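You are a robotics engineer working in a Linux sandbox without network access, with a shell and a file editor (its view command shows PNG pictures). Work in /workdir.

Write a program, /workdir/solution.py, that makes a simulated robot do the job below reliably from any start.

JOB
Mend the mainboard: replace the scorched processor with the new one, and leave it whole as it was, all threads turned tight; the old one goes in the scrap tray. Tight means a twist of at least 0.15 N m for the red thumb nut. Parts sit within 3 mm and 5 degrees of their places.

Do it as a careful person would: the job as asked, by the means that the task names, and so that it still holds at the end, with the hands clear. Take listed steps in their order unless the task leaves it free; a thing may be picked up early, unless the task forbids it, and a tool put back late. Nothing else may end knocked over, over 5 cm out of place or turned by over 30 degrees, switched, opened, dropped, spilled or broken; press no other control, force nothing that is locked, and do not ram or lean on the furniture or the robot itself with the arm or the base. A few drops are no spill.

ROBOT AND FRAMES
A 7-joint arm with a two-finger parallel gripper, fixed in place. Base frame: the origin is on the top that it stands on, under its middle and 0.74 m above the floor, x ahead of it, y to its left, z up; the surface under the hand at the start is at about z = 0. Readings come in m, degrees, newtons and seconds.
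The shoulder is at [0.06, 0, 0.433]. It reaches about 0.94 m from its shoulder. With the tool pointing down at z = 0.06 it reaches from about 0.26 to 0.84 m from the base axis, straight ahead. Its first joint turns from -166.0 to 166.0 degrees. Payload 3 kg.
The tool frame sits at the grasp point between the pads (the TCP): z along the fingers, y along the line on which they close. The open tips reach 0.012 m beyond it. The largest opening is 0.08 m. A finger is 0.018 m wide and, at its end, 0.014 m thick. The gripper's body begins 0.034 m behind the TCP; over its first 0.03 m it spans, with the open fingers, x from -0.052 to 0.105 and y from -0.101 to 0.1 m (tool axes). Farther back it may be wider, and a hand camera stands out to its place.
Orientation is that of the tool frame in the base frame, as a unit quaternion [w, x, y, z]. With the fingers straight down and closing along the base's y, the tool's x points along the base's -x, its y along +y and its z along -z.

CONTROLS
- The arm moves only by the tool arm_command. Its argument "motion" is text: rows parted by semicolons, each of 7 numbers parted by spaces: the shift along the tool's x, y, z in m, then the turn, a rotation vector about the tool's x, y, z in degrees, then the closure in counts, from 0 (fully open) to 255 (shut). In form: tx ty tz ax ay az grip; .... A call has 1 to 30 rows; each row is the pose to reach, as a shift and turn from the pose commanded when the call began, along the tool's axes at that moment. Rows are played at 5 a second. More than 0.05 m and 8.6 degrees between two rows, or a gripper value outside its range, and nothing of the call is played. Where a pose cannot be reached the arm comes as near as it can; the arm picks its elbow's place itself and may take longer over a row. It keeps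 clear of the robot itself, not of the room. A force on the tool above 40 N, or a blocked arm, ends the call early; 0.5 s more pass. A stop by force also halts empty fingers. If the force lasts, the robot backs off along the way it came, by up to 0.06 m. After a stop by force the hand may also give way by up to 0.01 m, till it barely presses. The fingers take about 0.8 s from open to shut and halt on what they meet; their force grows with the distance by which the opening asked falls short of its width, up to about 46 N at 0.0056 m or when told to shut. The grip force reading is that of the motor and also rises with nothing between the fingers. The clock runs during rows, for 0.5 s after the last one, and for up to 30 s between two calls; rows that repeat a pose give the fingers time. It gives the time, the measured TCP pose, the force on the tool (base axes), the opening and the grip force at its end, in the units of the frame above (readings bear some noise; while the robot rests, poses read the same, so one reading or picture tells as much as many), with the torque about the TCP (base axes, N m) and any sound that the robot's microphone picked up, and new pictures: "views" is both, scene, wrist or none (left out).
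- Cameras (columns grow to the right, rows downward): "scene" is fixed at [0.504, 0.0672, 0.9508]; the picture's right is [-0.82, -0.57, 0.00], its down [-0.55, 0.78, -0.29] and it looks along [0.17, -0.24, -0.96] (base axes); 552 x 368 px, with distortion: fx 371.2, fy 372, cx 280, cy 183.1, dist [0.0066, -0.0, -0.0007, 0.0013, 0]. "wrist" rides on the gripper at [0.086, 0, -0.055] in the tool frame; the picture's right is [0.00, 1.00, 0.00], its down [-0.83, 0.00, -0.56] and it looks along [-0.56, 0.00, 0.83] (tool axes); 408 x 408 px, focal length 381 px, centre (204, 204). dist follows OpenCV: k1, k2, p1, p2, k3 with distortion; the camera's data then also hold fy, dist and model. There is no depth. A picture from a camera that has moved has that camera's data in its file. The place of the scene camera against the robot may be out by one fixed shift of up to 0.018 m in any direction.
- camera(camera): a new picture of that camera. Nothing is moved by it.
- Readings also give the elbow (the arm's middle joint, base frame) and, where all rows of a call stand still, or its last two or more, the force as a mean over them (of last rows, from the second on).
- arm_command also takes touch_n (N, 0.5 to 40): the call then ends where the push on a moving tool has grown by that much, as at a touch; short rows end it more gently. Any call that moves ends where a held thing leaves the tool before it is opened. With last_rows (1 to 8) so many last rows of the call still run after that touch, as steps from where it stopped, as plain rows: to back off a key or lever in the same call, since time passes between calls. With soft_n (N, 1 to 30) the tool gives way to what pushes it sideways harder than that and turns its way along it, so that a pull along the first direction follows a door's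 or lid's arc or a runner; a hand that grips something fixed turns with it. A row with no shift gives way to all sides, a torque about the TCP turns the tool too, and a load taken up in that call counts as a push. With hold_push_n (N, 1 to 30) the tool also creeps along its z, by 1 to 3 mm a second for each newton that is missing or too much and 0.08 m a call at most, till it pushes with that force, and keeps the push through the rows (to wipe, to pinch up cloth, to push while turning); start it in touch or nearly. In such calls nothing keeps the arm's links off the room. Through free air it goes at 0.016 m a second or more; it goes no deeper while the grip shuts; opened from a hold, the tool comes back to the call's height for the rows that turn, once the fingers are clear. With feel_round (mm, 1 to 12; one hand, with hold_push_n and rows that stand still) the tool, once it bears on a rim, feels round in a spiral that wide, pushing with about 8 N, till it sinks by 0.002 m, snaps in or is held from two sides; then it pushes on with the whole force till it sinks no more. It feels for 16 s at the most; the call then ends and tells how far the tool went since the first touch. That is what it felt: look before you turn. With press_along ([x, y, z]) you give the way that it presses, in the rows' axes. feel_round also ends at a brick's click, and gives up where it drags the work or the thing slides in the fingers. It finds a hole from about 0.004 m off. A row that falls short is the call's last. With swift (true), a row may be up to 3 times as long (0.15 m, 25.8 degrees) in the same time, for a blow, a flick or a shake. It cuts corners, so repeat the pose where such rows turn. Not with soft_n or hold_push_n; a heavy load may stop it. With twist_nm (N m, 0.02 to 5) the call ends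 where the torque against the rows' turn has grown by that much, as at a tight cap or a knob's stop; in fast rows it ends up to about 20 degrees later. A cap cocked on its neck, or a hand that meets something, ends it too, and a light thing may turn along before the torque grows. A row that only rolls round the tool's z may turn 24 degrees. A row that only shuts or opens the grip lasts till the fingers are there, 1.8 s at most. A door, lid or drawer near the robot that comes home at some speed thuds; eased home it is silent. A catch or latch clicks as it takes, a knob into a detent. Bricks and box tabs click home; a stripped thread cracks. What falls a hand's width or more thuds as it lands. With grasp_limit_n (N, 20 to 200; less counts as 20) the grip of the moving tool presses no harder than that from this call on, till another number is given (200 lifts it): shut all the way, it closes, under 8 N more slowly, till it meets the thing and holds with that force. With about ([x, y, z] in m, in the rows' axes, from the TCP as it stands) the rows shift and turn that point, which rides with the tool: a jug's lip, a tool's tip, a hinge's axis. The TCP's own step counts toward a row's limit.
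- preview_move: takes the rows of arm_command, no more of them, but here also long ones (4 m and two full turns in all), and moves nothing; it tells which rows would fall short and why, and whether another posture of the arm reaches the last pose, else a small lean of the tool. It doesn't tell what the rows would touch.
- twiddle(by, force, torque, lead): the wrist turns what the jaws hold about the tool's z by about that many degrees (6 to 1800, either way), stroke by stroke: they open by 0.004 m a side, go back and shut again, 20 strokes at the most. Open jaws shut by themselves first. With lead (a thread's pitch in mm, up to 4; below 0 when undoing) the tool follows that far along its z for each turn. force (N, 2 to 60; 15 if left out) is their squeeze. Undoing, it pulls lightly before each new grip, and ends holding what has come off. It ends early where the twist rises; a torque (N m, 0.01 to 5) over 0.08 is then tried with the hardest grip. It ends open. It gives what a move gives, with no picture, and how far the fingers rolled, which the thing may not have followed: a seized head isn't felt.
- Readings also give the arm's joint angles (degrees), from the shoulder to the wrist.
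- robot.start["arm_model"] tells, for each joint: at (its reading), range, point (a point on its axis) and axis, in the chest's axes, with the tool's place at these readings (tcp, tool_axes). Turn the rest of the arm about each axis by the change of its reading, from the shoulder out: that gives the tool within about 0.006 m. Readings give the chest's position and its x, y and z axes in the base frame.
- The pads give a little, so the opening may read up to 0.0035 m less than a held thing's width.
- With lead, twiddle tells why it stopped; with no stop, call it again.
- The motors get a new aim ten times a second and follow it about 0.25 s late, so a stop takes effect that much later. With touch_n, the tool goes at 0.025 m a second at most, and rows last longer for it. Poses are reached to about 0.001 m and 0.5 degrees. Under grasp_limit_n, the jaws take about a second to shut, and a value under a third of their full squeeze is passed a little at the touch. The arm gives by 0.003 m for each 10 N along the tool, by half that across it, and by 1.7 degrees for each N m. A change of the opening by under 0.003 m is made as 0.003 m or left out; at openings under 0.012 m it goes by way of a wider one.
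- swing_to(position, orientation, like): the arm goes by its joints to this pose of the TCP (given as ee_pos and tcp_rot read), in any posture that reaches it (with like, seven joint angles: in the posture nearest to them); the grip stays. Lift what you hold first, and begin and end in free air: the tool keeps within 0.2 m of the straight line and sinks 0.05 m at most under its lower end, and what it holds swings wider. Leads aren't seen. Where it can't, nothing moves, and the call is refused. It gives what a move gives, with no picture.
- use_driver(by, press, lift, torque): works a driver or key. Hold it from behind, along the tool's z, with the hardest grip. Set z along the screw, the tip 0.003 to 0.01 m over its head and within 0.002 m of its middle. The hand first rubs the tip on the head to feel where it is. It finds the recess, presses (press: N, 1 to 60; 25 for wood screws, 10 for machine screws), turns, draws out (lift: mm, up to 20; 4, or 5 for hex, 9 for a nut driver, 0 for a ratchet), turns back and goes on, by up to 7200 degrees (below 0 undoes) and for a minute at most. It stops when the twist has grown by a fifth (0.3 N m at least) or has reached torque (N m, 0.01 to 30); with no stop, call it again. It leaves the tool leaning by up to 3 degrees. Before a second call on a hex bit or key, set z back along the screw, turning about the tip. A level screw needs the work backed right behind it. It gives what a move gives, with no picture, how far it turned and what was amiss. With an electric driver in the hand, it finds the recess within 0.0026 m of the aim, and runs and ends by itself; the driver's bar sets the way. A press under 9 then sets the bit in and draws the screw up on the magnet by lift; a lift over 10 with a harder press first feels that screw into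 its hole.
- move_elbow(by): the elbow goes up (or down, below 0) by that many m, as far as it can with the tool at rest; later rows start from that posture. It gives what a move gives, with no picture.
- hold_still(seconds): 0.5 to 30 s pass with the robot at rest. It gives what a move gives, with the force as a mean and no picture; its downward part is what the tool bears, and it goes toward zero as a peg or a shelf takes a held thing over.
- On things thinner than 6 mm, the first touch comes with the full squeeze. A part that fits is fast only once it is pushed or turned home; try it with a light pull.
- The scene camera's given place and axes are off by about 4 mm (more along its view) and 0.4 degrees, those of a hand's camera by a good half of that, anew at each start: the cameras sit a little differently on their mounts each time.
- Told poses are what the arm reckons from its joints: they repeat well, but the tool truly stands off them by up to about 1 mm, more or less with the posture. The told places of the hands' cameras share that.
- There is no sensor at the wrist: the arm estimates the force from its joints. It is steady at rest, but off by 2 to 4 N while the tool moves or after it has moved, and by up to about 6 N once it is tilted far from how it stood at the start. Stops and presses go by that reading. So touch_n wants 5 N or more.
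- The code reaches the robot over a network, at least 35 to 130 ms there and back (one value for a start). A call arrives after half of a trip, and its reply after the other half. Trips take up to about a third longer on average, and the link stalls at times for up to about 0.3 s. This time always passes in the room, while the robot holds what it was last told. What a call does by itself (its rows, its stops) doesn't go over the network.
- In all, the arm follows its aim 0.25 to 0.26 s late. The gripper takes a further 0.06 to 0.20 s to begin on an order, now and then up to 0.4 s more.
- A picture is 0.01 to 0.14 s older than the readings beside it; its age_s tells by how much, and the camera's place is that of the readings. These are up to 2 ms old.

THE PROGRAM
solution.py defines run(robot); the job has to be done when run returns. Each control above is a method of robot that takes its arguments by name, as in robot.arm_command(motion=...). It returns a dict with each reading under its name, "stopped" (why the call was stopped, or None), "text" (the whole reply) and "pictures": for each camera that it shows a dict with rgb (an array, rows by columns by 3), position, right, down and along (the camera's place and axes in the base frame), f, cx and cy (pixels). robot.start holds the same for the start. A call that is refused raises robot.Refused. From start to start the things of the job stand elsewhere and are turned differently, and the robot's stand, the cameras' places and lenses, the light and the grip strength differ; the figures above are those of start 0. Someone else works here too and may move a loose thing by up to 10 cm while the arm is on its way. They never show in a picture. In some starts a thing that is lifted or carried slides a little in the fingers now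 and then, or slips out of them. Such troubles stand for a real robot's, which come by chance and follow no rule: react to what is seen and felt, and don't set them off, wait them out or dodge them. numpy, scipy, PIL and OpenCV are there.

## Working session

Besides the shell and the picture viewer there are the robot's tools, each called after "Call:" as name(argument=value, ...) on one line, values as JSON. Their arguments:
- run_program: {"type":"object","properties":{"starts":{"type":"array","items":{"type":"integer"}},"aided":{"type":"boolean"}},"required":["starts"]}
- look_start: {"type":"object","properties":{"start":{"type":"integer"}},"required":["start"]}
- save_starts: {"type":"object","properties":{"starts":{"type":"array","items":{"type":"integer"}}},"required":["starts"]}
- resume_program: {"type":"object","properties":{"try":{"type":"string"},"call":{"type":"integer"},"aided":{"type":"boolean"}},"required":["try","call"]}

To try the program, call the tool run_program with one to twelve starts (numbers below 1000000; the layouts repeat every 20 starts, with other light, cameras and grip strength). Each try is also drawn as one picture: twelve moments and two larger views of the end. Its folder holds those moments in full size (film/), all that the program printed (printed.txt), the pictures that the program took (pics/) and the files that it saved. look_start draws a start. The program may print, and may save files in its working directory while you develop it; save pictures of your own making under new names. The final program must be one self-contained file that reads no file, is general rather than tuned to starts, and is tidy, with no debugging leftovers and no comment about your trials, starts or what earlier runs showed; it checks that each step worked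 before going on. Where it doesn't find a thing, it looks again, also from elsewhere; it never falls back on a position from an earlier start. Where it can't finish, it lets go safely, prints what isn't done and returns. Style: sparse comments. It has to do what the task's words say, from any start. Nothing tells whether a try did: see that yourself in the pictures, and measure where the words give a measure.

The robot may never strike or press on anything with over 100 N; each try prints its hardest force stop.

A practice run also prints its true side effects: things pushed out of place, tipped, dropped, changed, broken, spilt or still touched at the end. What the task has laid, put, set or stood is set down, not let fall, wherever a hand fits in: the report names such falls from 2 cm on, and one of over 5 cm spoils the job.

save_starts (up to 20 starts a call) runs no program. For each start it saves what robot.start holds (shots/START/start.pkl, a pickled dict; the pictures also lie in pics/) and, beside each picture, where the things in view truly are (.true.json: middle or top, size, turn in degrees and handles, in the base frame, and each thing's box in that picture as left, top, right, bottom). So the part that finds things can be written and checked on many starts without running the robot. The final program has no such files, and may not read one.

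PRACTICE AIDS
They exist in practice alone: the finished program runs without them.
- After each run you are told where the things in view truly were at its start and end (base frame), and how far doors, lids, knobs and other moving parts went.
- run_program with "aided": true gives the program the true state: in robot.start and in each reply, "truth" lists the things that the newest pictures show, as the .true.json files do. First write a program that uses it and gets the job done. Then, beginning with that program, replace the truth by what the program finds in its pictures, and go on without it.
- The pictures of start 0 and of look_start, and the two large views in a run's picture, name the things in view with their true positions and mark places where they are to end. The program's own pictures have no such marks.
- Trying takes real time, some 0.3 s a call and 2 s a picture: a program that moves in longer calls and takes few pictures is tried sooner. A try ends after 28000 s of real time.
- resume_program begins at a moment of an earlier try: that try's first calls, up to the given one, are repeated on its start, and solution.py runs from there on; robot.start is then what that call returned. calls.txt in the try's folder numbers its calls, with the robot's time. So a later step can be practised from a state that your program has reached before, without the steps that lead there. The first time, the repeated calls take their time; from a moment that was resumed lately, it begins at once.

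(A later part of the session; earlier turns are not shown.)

View /workdir/dev/seated_061.png

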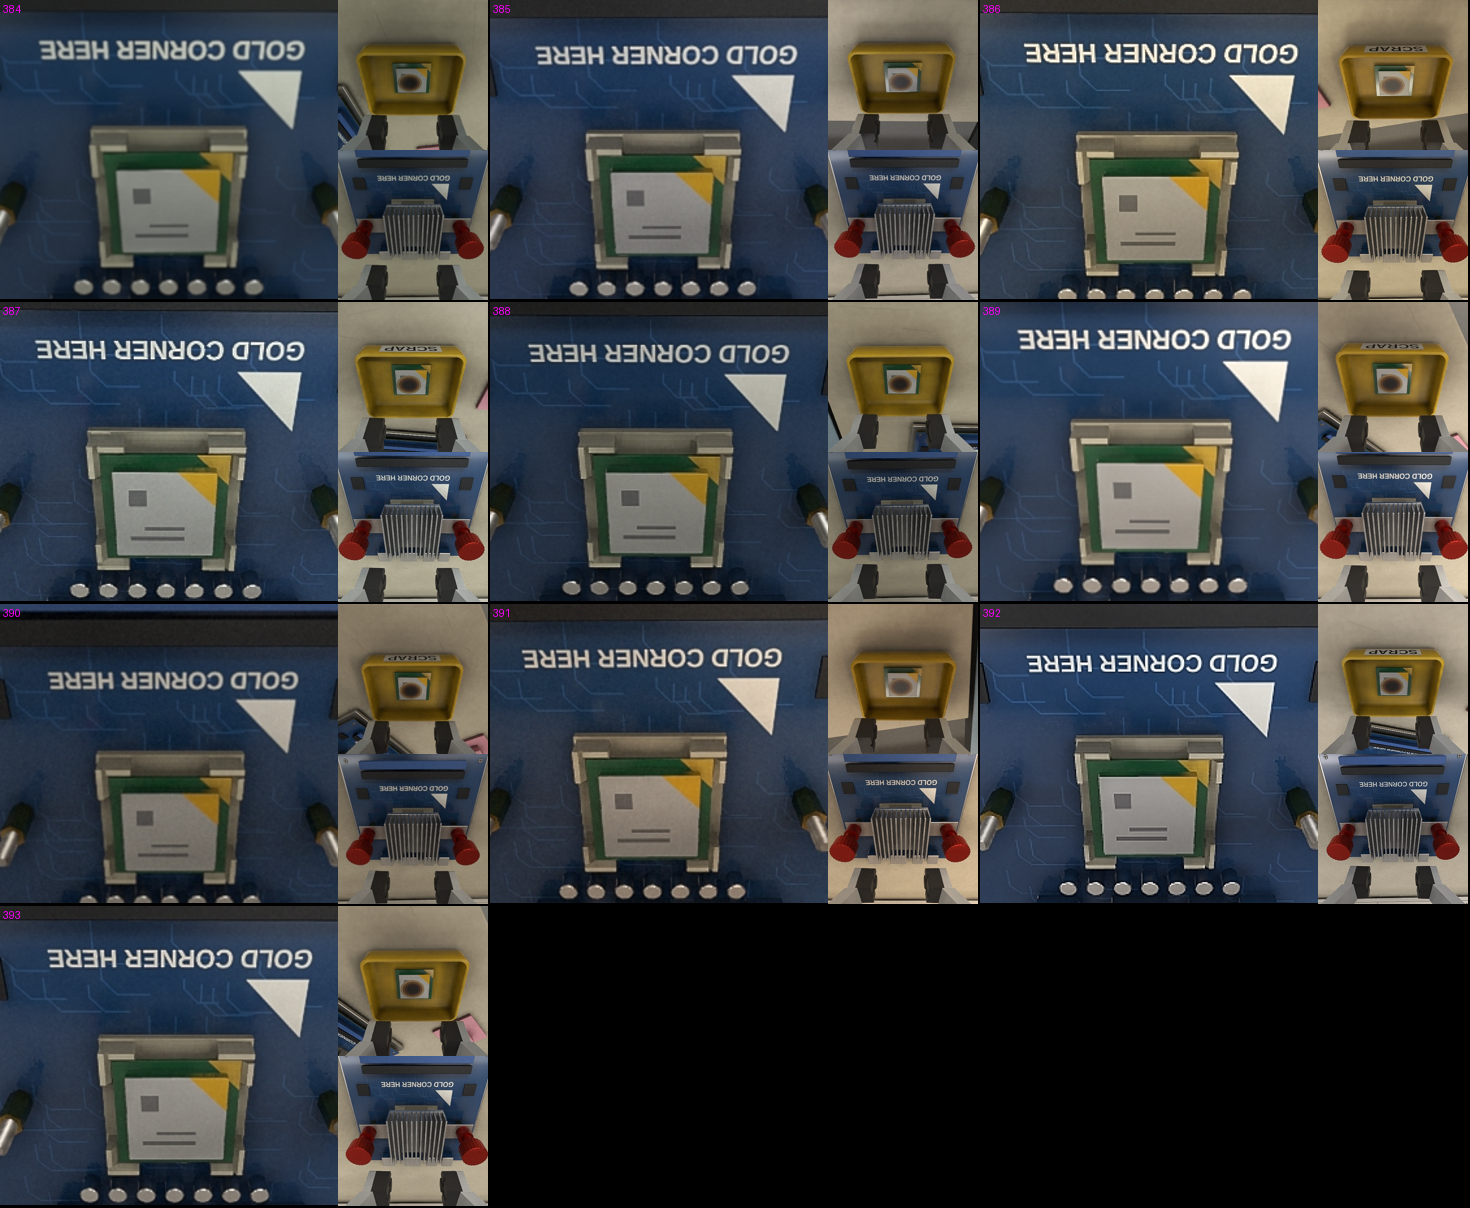

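View /workdir/runs/061_start388/film.png

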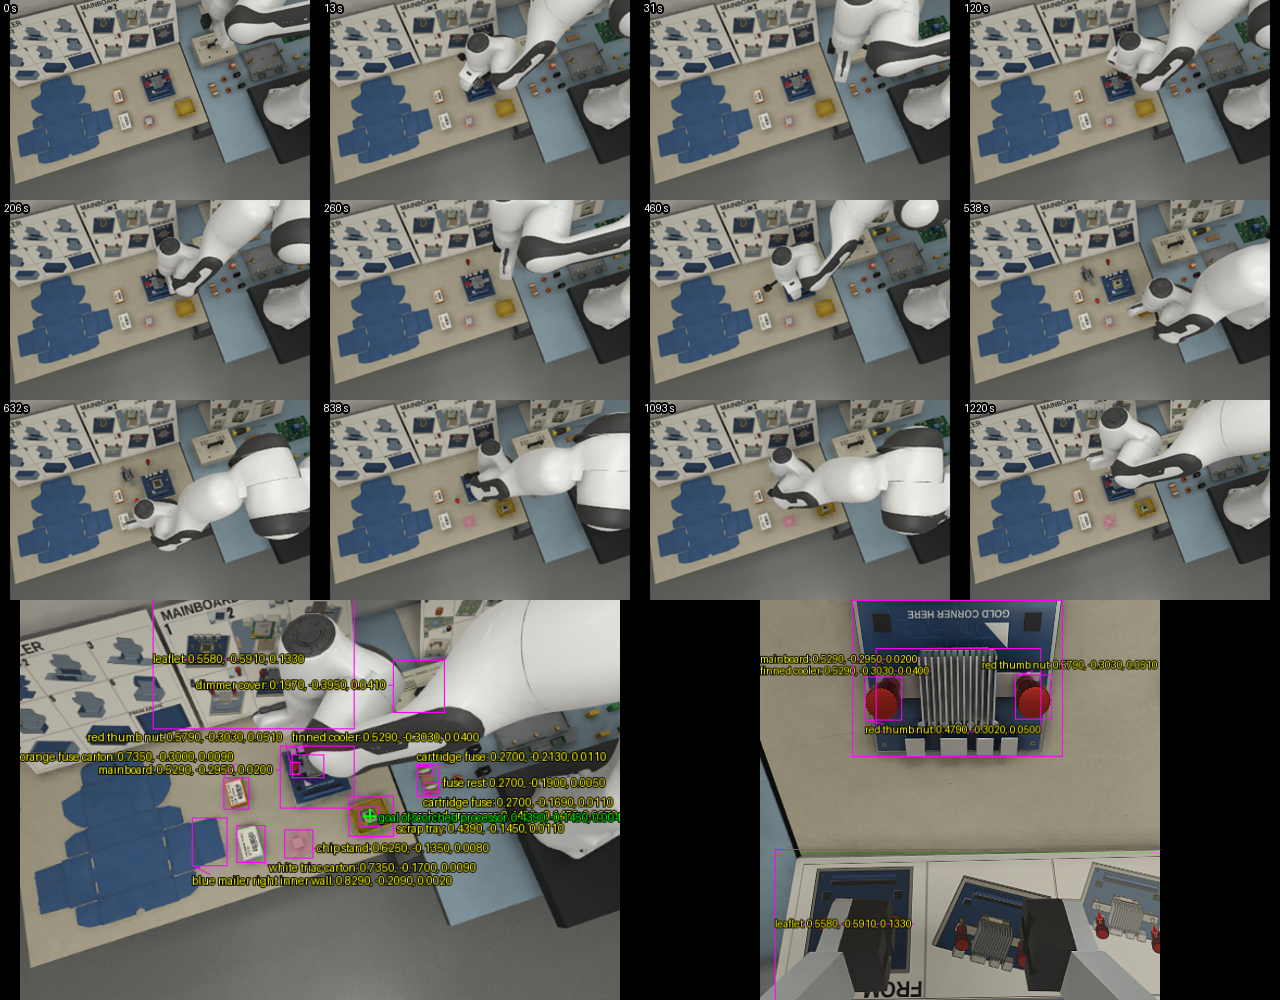

